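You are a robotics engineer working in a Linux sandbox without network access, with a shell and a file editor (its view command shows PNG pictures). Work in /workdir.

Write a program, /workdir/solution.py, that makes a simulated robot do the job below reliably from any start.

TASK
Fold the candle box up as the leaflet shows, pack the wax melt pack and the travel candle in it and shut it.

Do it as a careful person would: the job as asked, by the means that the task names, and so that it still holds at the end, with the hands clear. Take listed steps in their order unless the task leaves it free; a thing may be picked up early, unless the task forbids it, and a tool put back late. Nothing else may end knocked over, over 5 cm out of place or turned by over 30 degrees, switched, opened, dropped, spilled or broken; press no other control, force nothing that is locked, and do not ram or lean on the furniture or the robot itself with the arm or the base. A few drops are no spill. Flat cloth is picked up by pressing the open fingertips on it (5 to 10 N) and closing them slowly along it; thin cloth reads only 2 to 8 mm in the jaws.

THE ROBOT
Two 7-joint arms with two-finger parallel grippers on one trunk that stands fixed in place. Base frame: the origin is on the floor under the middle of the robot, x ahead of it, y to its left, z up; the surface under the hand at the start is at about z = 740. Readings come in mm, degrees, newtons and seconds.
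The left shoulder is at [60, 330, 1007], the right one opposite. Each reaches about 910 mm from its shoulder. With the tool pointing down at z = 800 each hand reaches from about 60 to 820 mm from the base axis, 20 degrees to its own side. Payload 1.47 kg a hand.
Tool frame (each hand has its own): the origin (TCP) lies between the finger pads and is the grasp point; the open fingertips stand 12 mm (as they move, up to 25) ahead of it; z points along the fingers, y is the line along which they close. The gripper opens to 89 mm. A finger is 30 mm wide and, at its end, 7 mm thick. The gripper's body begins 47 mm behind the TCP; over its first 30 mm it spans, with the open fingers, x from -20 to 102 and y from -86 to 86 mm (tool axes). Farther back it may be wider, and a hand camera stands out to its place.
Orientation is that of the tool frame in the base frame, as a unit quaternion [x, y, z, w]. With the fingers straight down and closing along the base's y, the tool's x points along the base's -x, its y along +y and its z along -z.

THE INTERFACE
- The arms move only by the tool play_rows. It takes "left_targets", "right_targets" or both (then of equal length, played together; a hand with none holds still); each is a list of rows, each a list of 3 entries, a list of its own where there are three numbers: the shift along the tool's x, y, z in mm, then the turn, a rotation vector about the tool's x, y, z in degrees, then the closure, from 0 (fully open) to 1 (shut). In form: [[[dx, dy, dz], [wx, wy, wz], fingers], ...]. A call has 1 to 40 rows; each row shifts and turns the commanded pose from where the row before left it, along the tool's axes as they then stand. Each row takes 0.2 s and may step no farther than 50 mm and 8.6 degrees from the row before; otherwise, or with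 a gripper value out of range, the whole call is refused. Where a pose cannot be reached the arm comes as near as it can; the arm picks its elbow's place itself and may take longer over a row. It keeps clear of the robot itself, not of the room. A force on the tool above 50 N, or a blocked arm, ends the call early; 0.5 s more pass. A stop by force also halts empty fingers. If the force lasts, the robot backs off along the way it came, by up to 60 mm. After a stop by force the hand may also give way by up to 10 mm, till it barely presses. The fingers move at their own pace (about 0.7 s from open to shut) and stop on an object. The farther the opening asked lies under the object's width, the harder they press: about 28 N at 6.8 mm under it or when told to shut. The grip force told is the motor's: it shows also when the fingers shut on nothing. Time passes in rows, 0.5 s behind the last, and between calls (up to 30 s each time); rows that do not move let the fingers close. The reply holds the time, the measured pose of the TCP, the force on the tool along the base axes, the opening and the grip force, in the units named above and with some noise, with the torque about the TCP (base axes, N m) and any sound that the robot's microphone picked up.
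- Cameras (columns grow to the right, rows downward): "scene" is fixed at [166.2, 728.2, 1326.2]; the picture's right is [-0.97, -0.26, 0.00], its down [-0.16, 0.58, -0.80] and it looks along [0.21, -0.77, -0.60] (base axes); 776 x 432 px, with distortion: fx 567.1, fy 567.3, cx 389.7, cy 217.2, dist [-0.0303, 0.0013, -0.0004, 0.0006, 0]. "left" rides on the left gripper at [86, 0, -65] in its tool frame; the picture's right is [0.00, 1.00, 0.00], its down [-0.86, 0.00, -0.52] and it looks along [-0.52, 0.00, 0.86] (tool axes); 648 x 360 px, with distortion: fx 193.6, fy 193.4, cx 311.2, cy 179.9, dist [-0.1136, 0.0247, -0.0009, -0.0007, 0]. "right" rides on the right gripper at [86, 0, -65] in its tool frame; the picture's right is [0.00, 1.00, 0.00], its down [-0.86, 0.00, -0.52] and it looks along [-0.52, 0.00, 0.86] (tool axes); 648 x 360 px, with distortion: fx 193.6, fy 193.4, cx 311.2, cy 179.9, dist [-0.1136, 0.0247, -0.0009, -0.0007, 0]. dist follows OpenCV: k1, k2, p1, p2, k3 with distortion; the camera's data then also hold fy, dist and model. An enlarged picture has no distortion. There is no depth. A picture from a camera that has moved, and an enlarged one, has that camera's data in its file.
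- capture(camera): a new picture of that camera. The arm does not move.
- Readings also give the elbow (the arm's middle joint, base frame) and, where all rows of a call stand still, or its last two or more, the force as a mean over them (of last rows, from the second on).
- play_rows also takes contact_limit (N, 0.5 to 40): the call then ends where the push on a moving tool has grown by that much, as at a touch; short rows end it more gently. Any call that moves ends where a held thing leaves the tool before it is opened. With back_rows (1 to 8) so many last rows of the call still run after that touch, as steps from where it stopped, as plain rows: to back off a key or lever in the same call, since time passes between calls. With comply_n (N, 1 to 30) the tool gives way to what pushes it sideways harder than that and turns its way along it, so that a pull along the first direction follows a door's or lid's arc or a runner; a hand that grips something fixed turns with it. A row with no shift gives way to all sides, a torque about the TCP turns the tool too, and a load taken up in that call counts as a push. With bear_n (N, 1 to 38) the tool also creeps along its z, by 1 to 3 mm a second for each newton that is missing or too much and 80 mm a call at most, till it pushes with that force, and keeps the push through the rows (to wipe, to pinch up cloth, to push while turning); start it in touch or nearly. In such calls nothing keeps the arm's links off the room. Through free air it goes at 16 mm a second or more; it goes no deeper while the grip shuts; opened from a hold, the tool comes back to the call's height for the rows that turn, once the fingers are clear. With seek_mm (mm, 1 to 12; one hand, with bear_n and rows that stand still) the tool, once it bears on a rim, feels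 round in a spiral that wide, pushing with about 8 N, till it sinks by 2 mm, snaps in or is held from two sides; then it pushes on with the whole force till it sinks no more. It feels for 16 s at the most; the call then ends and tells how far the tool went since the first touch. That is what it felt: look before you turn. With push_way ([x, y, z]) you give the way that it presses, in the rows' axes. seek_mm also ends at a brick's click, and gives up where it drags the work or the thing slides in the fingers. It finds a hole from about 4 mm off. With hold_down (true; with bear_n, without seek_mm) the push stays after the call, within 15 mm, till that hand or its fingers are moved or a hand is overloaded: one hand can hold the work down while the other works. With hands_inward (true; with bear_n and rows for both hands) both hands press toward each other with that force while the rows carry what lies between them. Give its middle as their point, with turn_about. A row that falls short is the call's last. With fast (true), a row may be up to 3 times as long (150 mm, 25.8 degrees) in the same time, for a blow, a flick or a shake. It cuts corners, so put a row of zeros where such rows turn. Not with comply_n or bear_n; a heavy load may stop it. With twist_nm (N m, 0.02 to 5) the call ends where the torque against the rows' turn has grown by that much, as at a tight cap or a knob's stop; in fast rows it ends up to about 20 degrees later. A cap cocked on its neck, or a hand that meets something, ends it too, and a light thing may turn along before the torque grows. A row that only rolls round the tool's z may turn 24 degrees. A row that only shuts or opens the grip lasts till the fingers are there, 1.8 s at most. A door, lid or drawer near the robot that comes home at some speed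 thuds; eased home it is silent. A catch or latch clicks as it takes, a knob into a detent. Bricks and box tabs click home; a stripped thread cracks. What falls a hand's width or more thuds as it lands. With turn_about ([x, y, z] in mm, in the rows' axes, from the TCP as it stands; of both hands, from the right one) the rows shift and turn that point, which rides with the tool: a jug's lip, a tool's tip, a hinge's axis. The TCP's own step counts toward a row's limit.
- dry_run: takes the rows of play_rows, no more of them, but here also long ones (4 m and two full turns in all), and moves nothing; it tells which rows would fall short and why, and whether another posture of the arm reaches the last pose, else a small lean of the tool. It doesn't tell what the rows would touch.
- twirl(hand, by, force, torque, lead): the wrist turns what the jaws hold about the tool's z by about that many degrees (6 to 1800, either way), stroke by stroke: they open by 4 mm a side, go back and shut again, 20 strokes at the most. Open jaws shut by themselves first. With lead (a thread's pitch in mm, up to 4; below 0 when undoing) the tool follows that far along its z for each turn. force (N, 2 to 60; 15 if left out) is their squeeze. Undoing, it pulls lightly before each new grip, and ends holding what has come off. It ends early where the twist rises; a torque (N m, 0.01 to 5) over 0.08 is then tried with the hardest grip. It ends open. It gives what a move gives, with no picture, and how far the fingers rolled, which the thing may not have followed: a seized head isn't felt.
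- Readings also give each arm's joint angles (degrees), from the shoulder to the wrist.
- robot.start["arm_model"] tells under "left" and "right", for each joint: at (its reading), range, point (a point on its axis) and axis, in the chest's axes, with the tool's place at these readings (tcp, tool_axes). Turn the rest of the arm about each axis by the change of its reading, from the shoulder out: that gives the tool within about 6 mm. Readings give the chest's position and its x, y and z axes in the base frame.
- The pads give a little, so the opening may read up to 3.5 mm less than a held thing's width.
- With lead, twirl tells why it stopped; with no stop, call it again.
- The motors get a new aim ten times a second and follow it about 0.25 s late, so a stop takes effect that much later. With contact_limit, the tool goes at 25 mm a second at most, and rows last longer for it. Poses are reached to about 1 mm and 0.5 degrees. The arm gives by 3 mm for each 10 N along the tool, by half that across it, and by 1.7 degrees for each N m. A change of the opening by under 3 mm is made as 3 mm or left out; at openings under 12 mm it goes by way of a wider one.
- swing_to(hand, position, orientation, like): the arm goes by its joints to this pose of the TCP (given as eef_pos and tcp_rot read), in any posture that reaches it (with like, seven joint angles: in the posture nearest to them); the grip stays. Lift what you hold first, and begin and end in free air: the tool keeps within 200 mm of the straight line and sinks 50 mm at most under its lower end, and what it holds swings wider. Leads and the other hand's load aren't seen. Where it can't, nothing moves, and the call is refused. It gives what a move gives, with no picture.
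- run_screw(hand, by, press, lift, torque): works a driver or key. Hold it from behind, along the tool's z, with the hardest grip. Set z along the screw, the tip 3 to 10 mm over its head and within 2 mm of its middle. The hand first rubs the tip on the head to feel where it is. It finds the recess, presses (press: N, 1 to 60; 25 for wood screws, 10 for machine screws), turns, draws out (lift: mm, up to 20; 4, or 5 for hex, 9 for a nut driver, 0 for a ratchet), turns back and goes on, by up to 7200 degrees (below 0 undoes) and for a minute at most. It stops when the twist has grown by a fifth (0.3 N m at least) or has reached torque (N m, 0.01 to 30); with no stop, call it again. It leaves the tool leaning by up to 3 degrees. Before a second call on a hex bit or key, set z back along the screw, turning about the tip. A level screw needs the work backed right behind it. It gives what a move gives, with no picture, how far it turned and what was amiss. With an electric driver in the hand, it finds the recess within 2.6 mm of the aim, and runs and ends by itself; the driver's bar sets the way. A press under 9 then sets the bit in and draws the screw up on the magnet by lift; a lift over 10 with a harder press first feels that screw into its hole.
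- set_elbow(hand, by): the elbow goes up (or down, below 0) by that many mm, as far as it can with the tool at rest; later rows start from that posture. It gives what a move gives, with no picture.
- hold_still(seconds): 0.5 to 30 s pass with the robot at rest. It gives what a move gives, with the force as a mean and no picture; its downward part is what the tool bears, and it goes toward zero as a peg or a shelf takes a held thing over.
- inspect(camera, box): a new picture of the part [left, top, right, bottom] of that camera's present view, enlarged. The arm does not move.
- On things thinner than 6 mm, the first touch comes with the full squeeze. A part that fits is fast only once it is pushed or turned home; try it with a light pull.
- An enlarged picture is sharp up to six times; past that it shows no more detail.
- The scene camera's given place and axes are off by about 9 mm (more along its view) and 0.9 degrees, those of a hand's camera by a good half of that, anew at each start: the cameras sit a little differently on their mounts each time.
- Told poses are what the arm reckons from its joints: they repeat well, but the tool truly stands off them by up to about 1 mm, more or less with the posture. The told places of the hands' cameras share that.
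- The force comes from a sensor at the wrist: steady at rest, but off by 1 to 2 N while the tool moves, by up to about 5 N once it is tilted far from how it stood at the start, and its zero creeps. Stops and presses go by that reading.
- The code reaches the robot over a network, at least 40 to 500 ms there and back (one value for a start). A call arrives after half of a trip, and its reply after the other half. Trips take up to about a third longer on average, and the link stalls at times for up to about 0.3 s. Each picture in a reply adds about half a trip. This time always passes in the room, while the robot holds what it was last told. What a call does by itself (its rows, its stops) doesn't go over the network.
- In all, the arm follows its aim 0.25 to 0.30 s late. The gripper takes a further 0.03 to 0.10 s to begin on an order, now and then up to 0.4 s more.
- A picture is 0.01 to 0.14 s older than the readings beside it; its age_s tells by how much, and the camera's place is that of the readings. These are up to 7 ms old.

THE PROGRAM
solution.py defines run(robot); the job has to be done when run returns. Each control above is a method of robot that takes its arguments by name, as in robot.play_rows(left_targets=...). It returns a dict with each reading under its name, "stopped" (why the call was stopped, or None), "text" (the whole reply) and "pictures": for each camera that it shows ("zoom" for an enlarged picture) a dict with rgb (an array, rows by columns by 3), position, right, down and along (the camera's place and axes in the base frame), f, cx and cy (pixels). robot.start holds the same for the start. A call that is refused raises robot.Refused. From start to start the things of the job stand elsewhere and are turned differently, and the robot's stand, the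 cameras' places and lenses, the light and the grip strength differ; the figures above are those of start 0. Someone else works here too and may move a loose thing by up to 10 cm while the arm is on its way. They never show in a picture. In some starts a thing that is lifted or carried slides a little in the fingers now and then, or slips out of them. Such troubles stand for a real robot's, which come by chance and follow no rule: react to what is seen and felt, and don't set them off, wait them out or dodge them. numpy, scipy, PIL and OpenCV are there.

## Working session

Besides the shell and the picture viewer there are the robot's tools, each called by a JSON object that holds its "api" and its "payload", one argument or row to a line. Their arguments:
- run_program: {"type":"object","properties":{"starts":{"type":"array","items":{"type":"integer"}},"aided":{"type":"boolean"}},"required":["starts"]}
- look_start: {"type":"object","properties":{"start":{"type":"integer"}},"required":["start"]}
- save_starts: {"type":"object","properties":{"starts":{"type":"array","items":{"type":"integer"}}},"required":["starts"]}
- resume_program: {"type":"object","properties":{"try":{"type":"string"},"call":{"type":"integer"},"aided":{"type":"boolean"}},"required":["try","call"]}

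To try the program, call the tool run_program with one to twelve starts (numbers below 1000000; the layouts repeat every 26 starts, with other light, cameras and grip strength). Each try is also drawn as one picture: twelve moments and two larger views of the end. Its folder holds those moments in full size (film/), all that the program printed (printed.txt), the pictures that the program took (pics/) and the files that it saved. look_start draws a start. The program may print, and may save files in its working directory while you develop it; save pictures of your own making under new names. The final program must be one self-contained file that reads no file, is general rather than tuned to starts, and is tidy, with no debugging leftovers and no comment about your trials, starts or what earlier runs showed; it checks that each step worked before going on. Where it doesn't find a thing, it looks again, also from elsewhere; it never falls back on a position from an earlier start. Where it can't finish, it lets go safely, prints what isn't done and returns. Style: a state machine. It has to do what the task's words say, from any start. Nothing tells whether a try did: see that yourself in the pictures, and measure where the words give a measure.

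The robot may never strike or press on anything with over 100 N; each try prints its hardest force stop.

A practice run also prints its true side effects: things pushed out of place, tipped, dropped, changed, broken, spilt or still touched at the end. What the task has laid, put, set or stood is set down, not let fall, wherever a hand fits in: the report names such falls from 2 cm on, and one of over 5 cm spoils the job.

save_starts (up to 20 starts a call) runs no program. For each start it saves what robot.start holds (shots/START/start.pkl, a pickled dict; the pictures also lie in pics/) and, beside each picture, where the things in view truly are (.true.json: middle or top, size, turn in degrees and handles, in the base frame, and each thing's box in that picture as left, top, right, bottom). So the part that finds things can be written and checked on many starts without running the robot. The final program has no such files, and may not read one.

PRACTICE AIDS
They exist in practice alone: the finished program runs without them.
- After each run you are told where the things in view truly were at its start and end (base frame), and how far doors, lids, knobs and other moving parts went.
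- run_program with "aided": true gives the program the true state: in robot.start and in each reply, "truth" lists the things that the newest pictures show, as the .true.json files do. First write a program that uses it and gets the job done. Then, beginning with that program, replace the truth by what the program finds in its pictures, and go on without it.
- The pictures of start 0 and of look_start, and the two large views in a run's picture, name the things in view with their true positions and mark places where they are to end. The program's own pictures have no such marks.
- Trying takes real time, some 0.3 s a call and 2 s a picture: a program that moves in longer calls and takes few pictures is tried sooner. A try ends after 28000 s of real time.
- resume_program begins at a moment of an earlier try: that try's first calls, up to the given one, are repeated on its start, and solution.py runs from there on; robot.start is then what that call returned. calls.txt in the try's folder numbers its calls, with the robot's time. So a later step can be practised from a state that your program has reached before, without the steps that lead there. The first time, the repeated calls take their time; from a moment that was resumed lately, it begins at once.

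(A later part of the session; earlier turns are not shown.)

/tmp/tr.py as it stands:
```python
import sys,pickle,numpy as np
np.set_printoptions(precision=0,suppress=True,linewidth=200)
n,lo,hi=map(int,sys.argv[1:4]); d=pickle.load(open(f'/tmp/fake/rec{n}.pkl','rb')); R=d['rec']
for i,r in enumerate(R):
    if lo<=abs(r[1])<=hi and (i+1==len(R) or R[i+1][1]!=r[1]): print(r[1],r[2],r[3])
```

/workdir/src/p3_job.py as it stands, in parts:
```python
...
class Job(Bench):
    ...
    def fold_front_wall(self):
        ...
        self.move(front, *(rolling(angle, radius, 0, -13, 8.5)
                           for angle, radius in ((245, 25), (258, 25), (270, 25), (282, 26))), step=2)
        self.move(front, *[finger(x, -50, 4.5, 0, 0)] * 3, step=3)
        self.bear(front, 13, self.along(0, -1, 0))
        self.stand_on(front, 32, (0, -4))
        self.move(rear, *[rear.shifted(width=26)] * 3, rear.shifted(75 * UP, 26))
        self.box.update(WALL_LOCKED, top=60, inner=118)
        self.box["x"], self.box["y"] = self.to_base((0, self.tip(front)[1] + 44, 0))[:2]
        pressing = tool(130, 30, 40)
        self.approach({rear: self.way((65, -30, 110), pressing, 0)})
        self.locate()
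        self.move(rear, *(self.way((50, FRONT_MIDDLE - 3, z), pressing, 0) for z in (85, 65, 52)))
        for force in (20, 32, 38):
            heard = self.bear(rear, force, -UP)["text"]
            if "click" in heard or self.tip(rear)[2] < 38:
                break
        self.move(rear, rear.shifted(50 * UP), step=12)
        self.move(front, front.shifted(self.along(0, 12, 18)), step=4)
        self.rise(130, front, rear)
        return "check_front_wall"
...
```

```bash
cd /workdir; cp src/p3_job.py /tmp/p3_keep.py; export OMP_NUM_THREADS=1
cat > dev/part.sh <<'EOF'
cd /workdir; export OMP_NUM_THREADS=1; FROM=$1 STOP=$2 python src/fake.py $3 >/tmp/f1.txt 2>&1 & FROM=$1 STOP=$2 python src/fake.py $4 >/tmp/f2.txt 2>&1; wait; cat /tmp/f1.txt /tmp/f2.txt | grep -v "folded, packed" | head; python dev/rep.py $3 $4 | grep -v survey | cut -c1-170
EOF
for v in "142, 32, 52" "150, 33, 60"; do echo "== $v"; sed "s/pressing = tool(130, 30, 40)/pressing = tool($v)/" /tmp/p3_keep.py > src/p3_job.py; sh dev/part.sh fold_front_wall crease_lid "0 7 13 2 4" "1 17 8 11 20"; done
cp /tmp/p3_keep.py src/p3_job.py
```

```text
== 142, 32, 52
fold_front_wall lim 6 -7#0(R7:502) 3#7(R7:502) 7#20(L7:502) 10#13(R7:502) 11#4(L7:502) 12#8(R4:500)
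fold_front_wall j6 7 0#7(R:507) 0#17(R:500) 1#1(R:502) 1#11(R:500) 1#13(R:502) 6#0(R:480)
fold_front_wall mast 2 59#2(L:502) 71#8(R:502)
fold_front_wall gap 9 13#1(plug-body:509) 13#4(body-plug:509) 13#13(plug-body:509) 13#17(plug-body:509) 13#20(body-plug:509) 14#0(plug-body:502)
check_front_wall j6 1 6#11(R:514)
check_front_wall gap 10 3#0(plug-knuckle:514) 3#2(knuckle-plug:514) 3#8(plug-knuckle:514) 3#11(plug-knuckle:514) 8#1(body-knuckle:514) 8#4(knuckle-body:514)
t 104.93999999999998 swings 1.4
== 150, 33, 60
fold_front_wall lim 3 -66#11(R1:509) -10#0(R7:502) 13#8(R4:500)
fold_front_wall j6 6 0#0(R:502) 0#1(R:500) 0#7(R:500) 0#13(R:500) 2#11(R:500) 11#20(L:480)
fold_front_wall mast 1 69#2(L:502)
fold_front_wall gap 10 10#0(body-cam:509) 10#1(body-cam:509) 10#2(body-plug:509) 10#4(body-plug:509) 10#8(body-cam:509) 10#11(body-cam:509)
check_front_wall lim 2 -75#11(R1:514) 13#20(L7:514)
check_front_wall j6 3 5#1(R:514) 5#13(R:514) 6#7(R:514)
check_front_wall gap 9 3#1(plug-knuckle:514) 3#7(plug-knuckle:514) 3#8(plug-knuckle:514) 3#13(plug-knuckle:514) 3#17(plug-knuckle:514) 10#0(body-knuckle:514)
t 106.71999999999996 swings 1.6
```

```bash
cd /workdir; for v in "90, 30, 0" "70, 30, -20"; do echo "== $v"; sed "s/pressing = tool(130, 30, 40)/pressing = tool($v)/; s/(50, FRONT_MIDDLE - 3, z)/(53, FRONT_MIDDLE, z)/; s/(65, -30, 110)/(62, -40, 100)/" /tmp/p3_keep.py > src/p3_job.py; sh dev/part.sh fold_front_wall crease_lid "0 7 13 2 4" "1 17 8 11 20"; python /tmp/tr.py 0 496 509; done
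cp /tmp/p3_keep.py src/p3_job.py
```

```text
== 90, 30, 0
fold_front_wall lim 1 13#0(L4:476)
fold_front_wall j6 5 6#0(R:480) 9#7(R:480) 11#1(R:465) 11#13(R:465) 11#20(L:480)
fold_front_wall mast 5 69#7(R:502) 69#13(R:502) 71#1(R:502) 73#0(R:502) 73#2(L:502)
fold_front_wall wall 5 -6#11(:-500) 3#13(:-500) 9#0(:-500) 12#7(:-500) 14#1(:-500)
check_front_wall gap 4 13#0(body-knuckle:514) 13#4(knuckle-body:514) 13#11(body-knuckle:514) 13#20(knuckle-body:514)
t 119.37999999999997 swings 3.2
496 [  2.   5.  29. 151.  -6.  25.  36.] [ 43.  -1.  18. 147.  27.  20. 127.]
500 [  2.   5.  29. 151.  -6.  25.  36.] [ 41. -19.  16. 143.  23.  42. 131.]
-500 [  2.   5.  29. 151.  -6.  25.  36.] [ 24. -56.  49. 159.  17.  50. 143.]
500 [  2.   5.  29. 151.  -6.  25.  36.] [-34. -37. 106. 127.  10.  34. 161.]
502 [  2.   5.  29. 151.  -6.  25.  36.] [-45. -42. 118. 123.  14.  30. 160.]
504 [  2.   5.  29. 151.  -6.  25.  36.] [-45. -42. 118. 123.  14.  30. 160.]
507 [  2.   5.  29. 151.  -6.  25.  36.] [-39. -38. 110. 122.  10.  36. 160.]
508 [  3.   2.  30. 150.  -2.  28.  35.] [-39. -38. 110. 122.  10.  36. 160.]
509 [  4. -12.  30. 146.   9.  45.  27.] [-39. -38. 109. 122.  10.  37. 160.]
== 70, 30, -20
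fold_front_wall lim 9 -2#11(R7:500) 2#0(R7:500) 3#7(R7:502) 4#1(R7:500) 4#13(R7:500) 9#8(R7:502)
fold_front_wall j6 5 6#0(R:480) 9#7(R:480) 11#1(R:465) 11#13(R:465) 11#20(L:480)
fold_front_wall mast 4 40#0(R:502) 49#7(R:502) 49#13(R:502) 51#1(R:502)
fold_front_wall wall 2 4#11(:-500) 14#13(:-500)
fold_front_wall gap 5 9#7(wrist-body:507) 11#0(wrist-body:507) 11#2(body-wrist:507) 12#1(wrist-body:507) 13#13(wrist-body:507)
check_front_wall lim 7 7#11(R7:514) 11#0(R7:514) 13#2(L7:514) 13#4(L7:514) 13#13(R7:514) 13#17(R7:514)
t 118.99999999999997 swings 3.2
496 [  2.   5.  29. 151.  -6.  25.  36.] [ 43.  -1.  18. 147.  27.  20. 127.]
500 [  2.   5.  29. 151.  -6.  25.  36.] [ 41. -19.  16. 143.  23.  42. 131.]
-500 [  2.   5.  29. 151.  -6.  25.  36.] [ 11. -55.  58. 151.  17.  59. 159.]
500 [  2.   5.  29. 151.  -6.  25.  36.] [-39. -46. 107. 115.  18.  51. 173.]
502 [  2.   5.  29. 151.  -6.  25.  36.] [-47. -52. 115. 111.  21.  48. 173.]
504 [  2.   5.  29. 151.  -6.  25.  36.] [-47. -52. 115. 111.  21.  48. 173.]
507 [  2.   5.  29. 151.  -6.  25.  36.] [-44. -48. 110. 110.  18.  53. 172.]
508 [  3.   2.  30. 150.  -2.  28.  35.] [-44. -48. 110. 110.  18.  53. 172.]
509 [  4. -12.  30. 146.   9.  45.  27.] [-43. -48. 109. 110.  18.  54. 172.]
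```

```bash
cd /workdir; ls; wc -l src/*; cat src/build.sh
```

```text
__pycache__
dev
pics
runs
shots
solution.py
src
start0
     6 src/build.sh
   148 src/dev_tail.py
    83 src/fake.py
   467 src/p1_base.py
   403 src/p2_vision.py
   842 src/p3_job.py
  1949 total
#!/bin/sh
# build.sh final | build.sh "truth=True, stop='x'"
cd /workdir/src
cat p1_base.py p2_vision.py p3_job.py > ../solution.py
if [ "$1" != final ]; then cat dev_tail.py >> ../solution.py; echo "CONFIG = dict($1)" >> ../solution.py; fi
python -m py_compile ../solution.py
```

```bash
cd /workdir; cat src/p1_base.py
```

```text
"""Folds the candle box, packs the wax melt pack and the travel candle in it and shuts it.

The job is a state machine (class Job). Every state looks first, acts, and checks what it did.
Motions are written in the box frame: origin in the middle of the box floor on the table,
+Y toward the lid, +X toward the side that is nearer to the robot, z up. The "front" hand works
at the front wall, the "rear" hand at the lid. Lengths are in mm, angles in degrees, forces in N.
"""
import copy
import re
from collections import Counter, namedtuple
from contextlib import suppress
from functools import partial
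from itertools import product, takewhile

import cv2
import numpy as np
from scipy.spatial.transform import Rotation

TABLE = 740.0
X, Y, UP = np.eye(3)


class Failed(Exception):
    """A step did not work."""


# ---------------------------------------------------------------------------- geometry

def vec(*values):
    return np.array(values, float)


def sind(angle):
    return np.sin(np.radians(angle))


def cosd(angle):
    return np.cos(np.radians(angle))


def turn(axis, angle):
    """The rotation about a unit axis."""
    return cv2.Rodrigues(np.radians(angle) * np.asarray(axis, float))[0]


def rotation_between(start, end):
    """The rotation vector that takes one frame to another, in the first one's axes."""
    return Rotation.from_matrix(start.T @ end).as_rotvec(degrees=True)


def frame(z, x):
    z = z / np.linalg.norm(z)
    x = x - z * (x @ z)
    x = x / np.linalg.norm(x)
    return np.column_stack([x, np.cross(z, x), z])


def cuboid(low, high):
    return np.array(list(product(*zip(low, high))), float)


# ---------------------------------------------------------------------------- arms and grippers

OPEN = 88.8
PAD_HALF_WIDTH = 15.0
PAD_THICKNESS = 6.5
GRIPPER_SOLIDS = [cuboid((-24, -56, z - 28), (36, 56, z)) for z in range(-44, -200, -28)] + [
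    cuboid((30, -22, -104), (114, 22, -60)), cuboid((-58, -22, -124), (-24, 22, -76))]
# Balls round the gripper (x, y, z in the tool frame and radius) and the arm's radius, with some room.
GRIPPER_BALLS = np.array([(0, 0, -230, 55), (0, 0, -180, 50), (-38, 0, -100, 32), (60, 0, -82, 28), (93, 0, -82, 30),
                          *((0, side * y, z, radius) for side in (1, -1) for y, z, radius in
                            ((22, -130, 40), (22, -75, 40), (62, -42, 26), (30, 0, 28)))], float)
ARM_RADIUS = 70.0
MAST = vec(-95, 0)      # the post between the robot's arms

Way = namedtuple("Way", "position axes closure")


def tool(camera, lean=0.0, toward=0.0):
    """Fingers down, the camera at one azimuth, the wrist leant toward another."""
    upright = frame(-UP, vec(cosd(camera), sind(camera), 0))
    return turn((-sind(toward), cosd(toward), 0), lean) @ upright


def tip_depth(width):
    """How far the fingertips stand ahead of the TCP at this opening."""
    return np.sqrt(55.0 ** 2 - (width / 2 - 8.9) ** 2) - 29.8


FINGER_EDGE = (-PAD_HALF_WIDTH, 0, tip_depth(0))    # the shut fingertips' edge away from the camera


def closure(width):
    return float(np.clip(1 - width / OPEN, 0, 1))


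def divide(start, end, count):
    """So many even steps from one waypoint to the next."""
    spin = np.radians(rotation_between(start.axes, end.axes))
    return [Way(start.position + share * (end.position - start.position),
                start.axes @ cv2.Rodrigues(share * spin)[0], end.closure)
            for share in np.arange(1, count + 1) / count]


def steps_needed(start, end, step):
    shift = np.linalg.norm(end.position - start.position)
    spin = rotation_between(start.axes, end.axes)
    most = 23.0 if shift < 0.01 and np.linalg.norm(spin[:2]) < 0.01 else 8.0
    return int(np.ceil(max(shift / step, np.linalg.norm(spin) / most, 0.5) - 1e-6))


def gripper_balls(position, axes):
    return np.c_[position + GRIPPER_BALLS[:, :3] @ axes.T, GRIPPER_BALLS[:, 3]]


def crowding(balls, others):
    """Grows as two sets of balls overlap; each is given moment by moment, or once if it is at rest."""
    if balls.ndim == others.ndim == 3:
        balls, others = balls[:len(others)], others[:len(balls)]
    ours, theirs = balls[..., :, None, :], others[..., None, :, :]
    overlap = ours[..., 3] + theirs[..., 3] - np.linalg.norm(ours[..., :3] - theirs[..., :3], axis=-1)
    return (np.maximum(0, overlap.max(axis=(0, 2))) ** 2).sum() / 120


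class Chain:
    """An arm's kinematics, for choosing postures that later rows can follow."""

    def __init__(self, start, name):
        model = start["arm_model"][name]
        chest, axes = np.array(start["chest position"]), np.array(start["chest axes"]).T
        self.outward = 1 if name == "left" else -1
        self.home = np.array(model["at"])
        self.low, self.high = np.array(model["range"]).T
        self.points = np.array(model["point"]) @ axes.T + chest
        self.axes = np.array(model["axis"]) @ axes.T
        self.axes /= np.linalg.norm(self.axes, axis=1, keepdims=True)
        self.tcp = axes @ model["tcp"] + chest
        self.tool = Rotation.from_matrix(axes @ np.array(model["tool_axes"]).T).as_matrix()
        self.elbow_room = np.inf if name == "left" else 450.0

    def forward(self, joints):
        """The tool's position and axes, and each joint's point and axis."""
        spin, shift = np.eye(3), np.zeros(3)
        points, axes = np.empty((7, 3)), np.empty((7, 3))
        for i, angle in enumerate(joints - self.home):
            points[i], axes[i] = spin @ self.points[i] + shift, spin @ self.axes[i]
            spin = spin @ turn(self.axes[i], angle)
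            shift = points[i] - spin @ self.points[i]
        return spin @ self.tcp + shift, spin @ self.tool, points, axes

    @staticmethod
    def jacobian(position, points, axes):
        return np.vstack([np.cross(axes, position - points).T / 300, axes.T])

    def solve(self, way, joints):
        """The joints at a waypoint, found by the least motion from these; None if out of reach."""
        for _ in range(30):
            position, axes, points, joint_axes = self.forward(joints)
            spin = axes @ cv2.Rodrigues(axes.T @ way.axes)[0].ravel()
            error = np.concatenate([(way.position - position) / 300, spin])
            size = np.linalg.norm(error)
            if size < 1e-3:
                return joints
            jacobian = self.jacobian(position, points, joint_axes)
            damped = jacobian @ jacobian.T + 1e-4 * np.eye(6)
            change = jacobian.T @ np.linalg.solve(damped, error * min(1, 0.3 / size))
            joints = joints + np.degrees(change)
        return None

    @staticmethod
    def skeleton(points, axes):
        """Points along the arm, from the middle of the upper arm to the wrist."""
        elbow, wrist = points[3], points[5]
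        bend = wrist - axes[4] * (axes[4] @ (wrist - elbow))
        return np.vstack([(points[1] + elbow) / 2, elbow, np.linspace(bend, wrist, 8)])

    def strains(self, joints):
        """Penalties for an elbow far out, an arm near the mast, a low elbow, singular postures and joint limits."""
        position, _, points, axes = self.forward(joints)
        beyond = self.outward * points[3, 1] + 85 * abs(axes[3, 1]) + 55 - self.elbow_room
        gap = np.linalg.norm(self.skeleton(points, axes)[:, :2] - MAST, axis=1).min()
        ease = np.linalg.svd(self.jacobian(position, points, axes), compute_uv=False)[-1]
        margin = np.delete(np.minimum(joints - self.low, self.high - joints), 3).min()
        shortfalls = (beyond, 115 - gap, 1250 - points[3, 2], 0.35 - ease, 30 - abs(joints[5]), 30 - margin)
        return ((np.maximum(0, shortfalls) / (18, 8, 60, 0.055, 9, 13)) ** (4, 2, 2, 2, 2, 4)) * (5, 1, 1, 1, 1, 2)

    def swing_strain(self, path):
        """Grows as a swing takes the arm near things, or the tool down or off the straight line."""
        places = np.array([self.forward(joints)[0] for joints in path])
        astray = np.linalg.norm(places - np.linspace(places[0], places[-1], len(path)), axis=1).max()
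        sunk = places[[0, -1], 2].min() - places[:, 2].min()
        return max(self.strains(joints)[:2].sum() for joints in path) + (astray / 110) ** 4 + (sunk / 25) ** 4

    def balls(self, joints):
        """Balls round the arm and the gripper."""
        position, axes, points, joint_axes = self.forward(joints)
        arm = self.skeleton(points, joint_axes)
        return np.vstack([np.c_[arm, np.full(len(arm), ARM_RADIUS)], gripper_balls(position, axes)])

    def follow(self, joints, ways):
        """The joints at each waypoint when rows lead through them, and the worst strain on the way."""
        worst, here, path = self.strains(joints), ways[0], []
        for way in ways:
            count = steps_needed(here, way, 20.0)
            if count > 1:
                for row in divide(here, way, (count + 2) // 3):
                    reached = self.solve(row, joints)
                    joints = joints if reached is None else reached
                    worst = np.maximum(worst, 500 if reached is None else self.strains(joints))
                here = way
            path.append(joints)
        return path, worst.sum()

    def postures(self, way):
        """Some easy postures at a waypoint that differ in the elbow's place or the wrist's roll."""
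        offset = way.position - self.points[0]
        bearing = -self.outward * np.degrees(np.arctan2(offset[1], offset[0]))
        found = []
        for swivel, tilt, roll in product((0, -35, 35, -70, 70), (-15, 15, -45, 45), (-110, 110)):
            joints = self.solve(way, vec(bearing + swivel, tilt, -swivel, 120, 0, 60, roll))
            if joints is not None:
                joints = (joints + 180) % 360 - 180
                if (self.strains(joints).sum() < 50 and np.all((self.low < joints) & (joints < self.high))
                        and all(np.abs(joints - other).max() > 10 for other in found)):
                    found.append(joints)
        return found


# How an arm may follow waypoints: by rows alone, or after a swing into a posture. transit holds its
# balls on the way to the first waypoint, limbs the arm's balls at each of them.
Course = namedtuple("Course", "swing cost transit limbs")
Swing = namedtuple("Swing", "start end posture")


class Hand:
    """One hand: its readings and its last waypoint (aim)."""

    def __init__(self, name, readings):
        self.name, self.readings = name, readings
        self.chain = Chain(readings, name)
        self.aim = Way(self.position, self.axes, closure(self.width))

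    def read(self, key):
        return np.array(self.readings[f"{self.name}_{key}"], float)

    position = property(lambda self: self.read("eef_pos"))
    axes = property(lambda self: Rotation.from_quat(self.read("tcp_rot")).as_matrix())
    force = property(lambda self: self.read("contact_force"))
    width = property(lambda self: float(self.read("grip_width")))
    joints = property(lambda self: self.read("joint angles"))

    def aim_where_it_is(self):
        self.aim = Way(self.position, self.axes, self.aim.closure)

    def shifted(self, shift=(0, 0, 0), width=None):
        """The present aim, shifted along the base axes."""
        return Way(self.aim.position + shift, self.aim.axes,
                   self.aim.closure if width is None else closure(width))

    def aloft(self, way, other, room=200):
        """A waypoint near this one with room for a swing, also from the other hand's position."""
        x, y, z = way.position - 60 * way.axes[:, 2]
        if np.hypot(x - other[0], y - other[1]) < room:
            y = other[1] + room * self.chain.outward
        return Way(vec(min(x, 560), y, max(z, TABLE + 210)), way.axes, self.aim.closure)

    def courses(self, ways, other=None):
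        """The courses for following waypoints; with the other hand's position, also those with a swing."""
        chain = self.chain

        def rows(joints, start, end, count):
            return chain.follow(joints, [start, *divide(start, end, count)])
        options = [(None, *rows(self.joints, self.aim, ways[0], 9))]
        if other is not None:
            for room in (200, 120, 0):
                start = self.aloft(self.aim, other, room)
                rising, at_first = rows(self.joints, self.aim, start, 3)
                if at_first < 20:
                    break
            end = self.aloft(ways[0], other)
            for posture in chain.postures(end):
                swinging = np.linspace(rising[-1], posture, 10)
                sinking, at_last = rows(posture, end, ways[0], 4)
                effort = 5 + np.abs(posture - rising[-1]).sum() / 300 + chain.swing_strain(swinging)
                options.append((Swing(start, end, posture), [*rising, *swinging, *sinking],
                                at_first + at_last / 2 + effort))
        found = []
        for swing, transit, cost in options:
            path, strain = chain.follow(transit[-1], ways)
            found.append(Course(swing, strain + cost / (1 if swing else 2), np.array([*map(chain.balls, transit[1:])]),
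                                np.array([chain.balls(at)[:-len(GRIPPER_BALLS)] for at in path])))
        return found

    def solids(self):
        """Convex hulls of the gripper's body and the forearm, which may hide things."""
        position, axes = self.position, self.axes
        links = [*self.chain.forward(self.joints)[2][3:6], position - 230 * axes[:, 2]]
        block = cuboid((-48,) * 3, (48,) * 3)
        return ([position + solid @ axes.T for solid in GRIPPER_SOLIDS]
                + [point + block for a, b in zip(links, links[1:]) for point in np.linspace(a, b, 5)])


# One step of a rehearsed state: each hand's waypoint, and the hands that approach theirs in it.
Moment = namedtuple("Moment", "ways approaching")


class Body:
    """Moves both hands through waypoints given in the base frame."""

    def __init__(self, robot):
        self.robot = robot
        self.readings = dict(robot.start)
        self.left, self.right = self.hands = [Hand(n, self.readings) for n in ("left", "right")]
        self.script = []

    def call(self, control, **arguments):
        try:
            reply = getattr(self.robot, control)(**arguments)
        except self.robot.Refused as refusal:
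            raise Failed(f"{control} was refused: {refusal}") from None
        self.readings.update(reply)
        return reply

    def require(self, fine, trouble):
        if not fine:
            raise Failed(trouble)

    def wait(self, seconds):
        self.call("hold_still", seconds=seconds)

    def move(self, hand, *ways, **options):
        return self.play({hand: ways}, **options)

    def play(self, paths, step=35.0, **options):
        """Plays equally long lists of waypoints together; returns the last reply."""
        hands, legs = list(paths), list(zip(*paths.values()))
        for _ in range(12):
            rows, last = [], [hand.aim for hand in hands]
            for leg in legs:
                count = max(steps_needed(a, b, step) for a, b in zip(last, leg))
                rows += zip(*(divide(a, b, count) for a, b in zip(last, leg)))
                last = leg
            reply = self.play_rows(hands, rows[:40], options)
            stop, done = reply["stopped"], 40
            if stop and "left the tool" in stop:
                row = re.search(r"row (\d+)", stop)
                done = int(row.group(1)) - 1 if row else 0
            elif stop and "as was asked" in stop:
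                return reply
            elif stop:
                raise Failed(stop)
            legs = rows[done:]
            if not legs:
                return reply
        raise Failed("the move was interrupted again and again")

    def play_rows(self, hands, rows, options):
        targets = {}
        for hand, ways in zip(hands, zip(*rows)):
            targets[hand.name + "_targets"] = [
                [(a.axes.T @ (b.position - a.position)).tolist(),
                 rotation_between(a.axes, b.axes).tolist(), b.closure]
                for a, b in zip((hand.aim, *ways), ways)]
        reply = self.call("play_rows", **targets, **options)
        misses = re.findall(r"short by ([\d.]+) mm and ([\d.]+) degrees", reply["text"])
        for hand, way in zip(hands, rows[-1]):
            hand.aim = way
            if reply["stopped"] or misses:
                hand.aim_where_it_is()
            elif "bear_n" in options:
                hand.aim = way._replace(position=hand.position)
        if any(float(mm) > 4 or float(degrees) > 4 for mm, degrees in misses):
            raise Failed("a pose was out of reach")
        return reply

    def bear(self, hand, force, direction, seconds=2.0, stay=False, shift=(0, 0, 0)):
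        """Pushes along a direction of the base frame; with stay, till the hand is next moved."""
        if force > 15 and -hand.force @ direction < 4:
            self.bear(hand, 8, direction, 1.0, stay)
        way = hand.aim.axes.T @ direction / np.linalg.norm(direction)
        keep = {"hold_down": True} if stay else {}
        return self.move(hand, *[hand.shifted(shift)] * round(seconds / 0.2), step=3, bear_n=force,
                         push_way=way.tolist(), **keep)

    def rise(self, height, *hands):
        """Lifts hands straight up into free air, where aim and pose agree again."""
        self.play({hand: [hand.shifted(UP * max(0, TABLE + height - hand.aim.position[2]))] * 2
                   for hand in hands})
        for hand in hands:
            if (np.linalg.norm(hand.position - hand.aim.position) > 1.5
                    or np.linalg.norm(rotation_between(hand.axes, hand.aim.axes)) > 1):
                hand.aim_where_it_is()

    def approach(self, hovers):
        """Takes hands to waypoints in free air, the farther one first, in postures fit for what is to follow."""
        ahead = self.moments_ahead(hovers)
        waiting = sorted(hovers, key=lambda hand: hovers[hand].position[0])
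        while waiting:
            hand = waiting.pop()
            courses = self.best_courses(hand, ahead, bool(waiting))
            for other in waiting:
                self.give_way(other, courses[0].transit)
            self.take_course(hand, hovers[hand], courses)

    def other(self, hand):
        return self.right if hand is self.left else self.left

    def moments_ahead(self, hovers):
        """What the script expects from this approach on."""
        while self.script and not self.script[0].approaching:
            self.script.pop(0)
        self.script = self.script[1:]
        return [Moment({hand.name: hovers.get(hand, hand.aim) for hand in self.hands}, ()), *self.script]

    def courses_ahead(self, hand, other, ahead, may_swing):
        """A hand's courses up to its next approach, past the other hand's gripper."""
        ahead = list(takewhile(lambda moment: hand.name not in moment.approaching, ahead))
        gripper = np.array([gripper_balls(*moment.ways[other.name][:2]) for moment in ahead])
        return [course._replace(cost=course.cost + crowding(course.limbs, gripper))
                for course in hand.courses([moment.ways[hand.name] for moment in ahead],
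                                           other.position if may_swing else None)]

    def best_courses(self, hand, ahead, other_is_free):
        """A hand's courses that suit what lies ahead of both arms; best first."""
        other = self.other(hand)
        standing = other.chain.balls(other.joints)
        for may_swing in (False, True):
            theirs = self.courses_ahead(other, hand, ahead, may_swing and other_is_free)
            ours = self.courses_ahead(hand, other, ahead, may_swing)
            costs = [our.cost + (0 if other_is_free else crowding(our.transit, standing))
                     + min(their.cost + crowding(our.limbs, their.limbs) for their in theirs) for our in ours]
            if costs[0] < 12:
                break
        return [ours[i]._replace(cost=costs[i]) for i in np.argsort(costs)]

    def give_way(self, hand, transit):
        """Moves a hand toward its own side till its arm is clear of the other's transit."""
        ways = [hand.shifted(distance * hand.chain.outward * Y) for distance in range(0, 301, 50)]
        for way, joints in zip(ways, hand.chain.follow(hand.joints, ways)[0]):
            if crowding(transit, hand.chain.balls(joints)) < 2:
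                break
        if way is not ways[0]:
            courses = hand.courses([way], self.other(hand).position)
            self.take_course(hand, way, sorted(courses, key=lambda course: course.cost + crowding(
                transit, course.transit[-1]) + crowding(course.transit, transit[0])))

    def take_course(self, hand, way, courses):
        """Goes to a waypoint by the first of these courses for which the robot finds a way."""
        for course in courses:
            self.require(course.cost < courses[0].cost + 100, f"the {hand.name} arm found no safe way")
            if course.swing is None or self.swing(hand, *course.swing):
                break
        self.move(hand, way, step=45.0)

    def swing(self, hand, start, end, posture):
        """Goes by rows to one waypoint and by the joints to another; tells whether the robot would."""
        if hand.aim is not start:
            self.move(hand, start, step=45.0)
            hand.aim = start
        try:
            self.call("swing_to", hand=hand.name, position=end.position.tolist(), like=posture.tolist(),
                      orientation=Rotation.from_matrix(end.axes).as_quat().tolist())
        except Failed:
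            return False
        hand.aim = end
        self.require(np.linalg.norm(hand.position - end.position) < 5, "the arm did not reach its posture")
        return True
```

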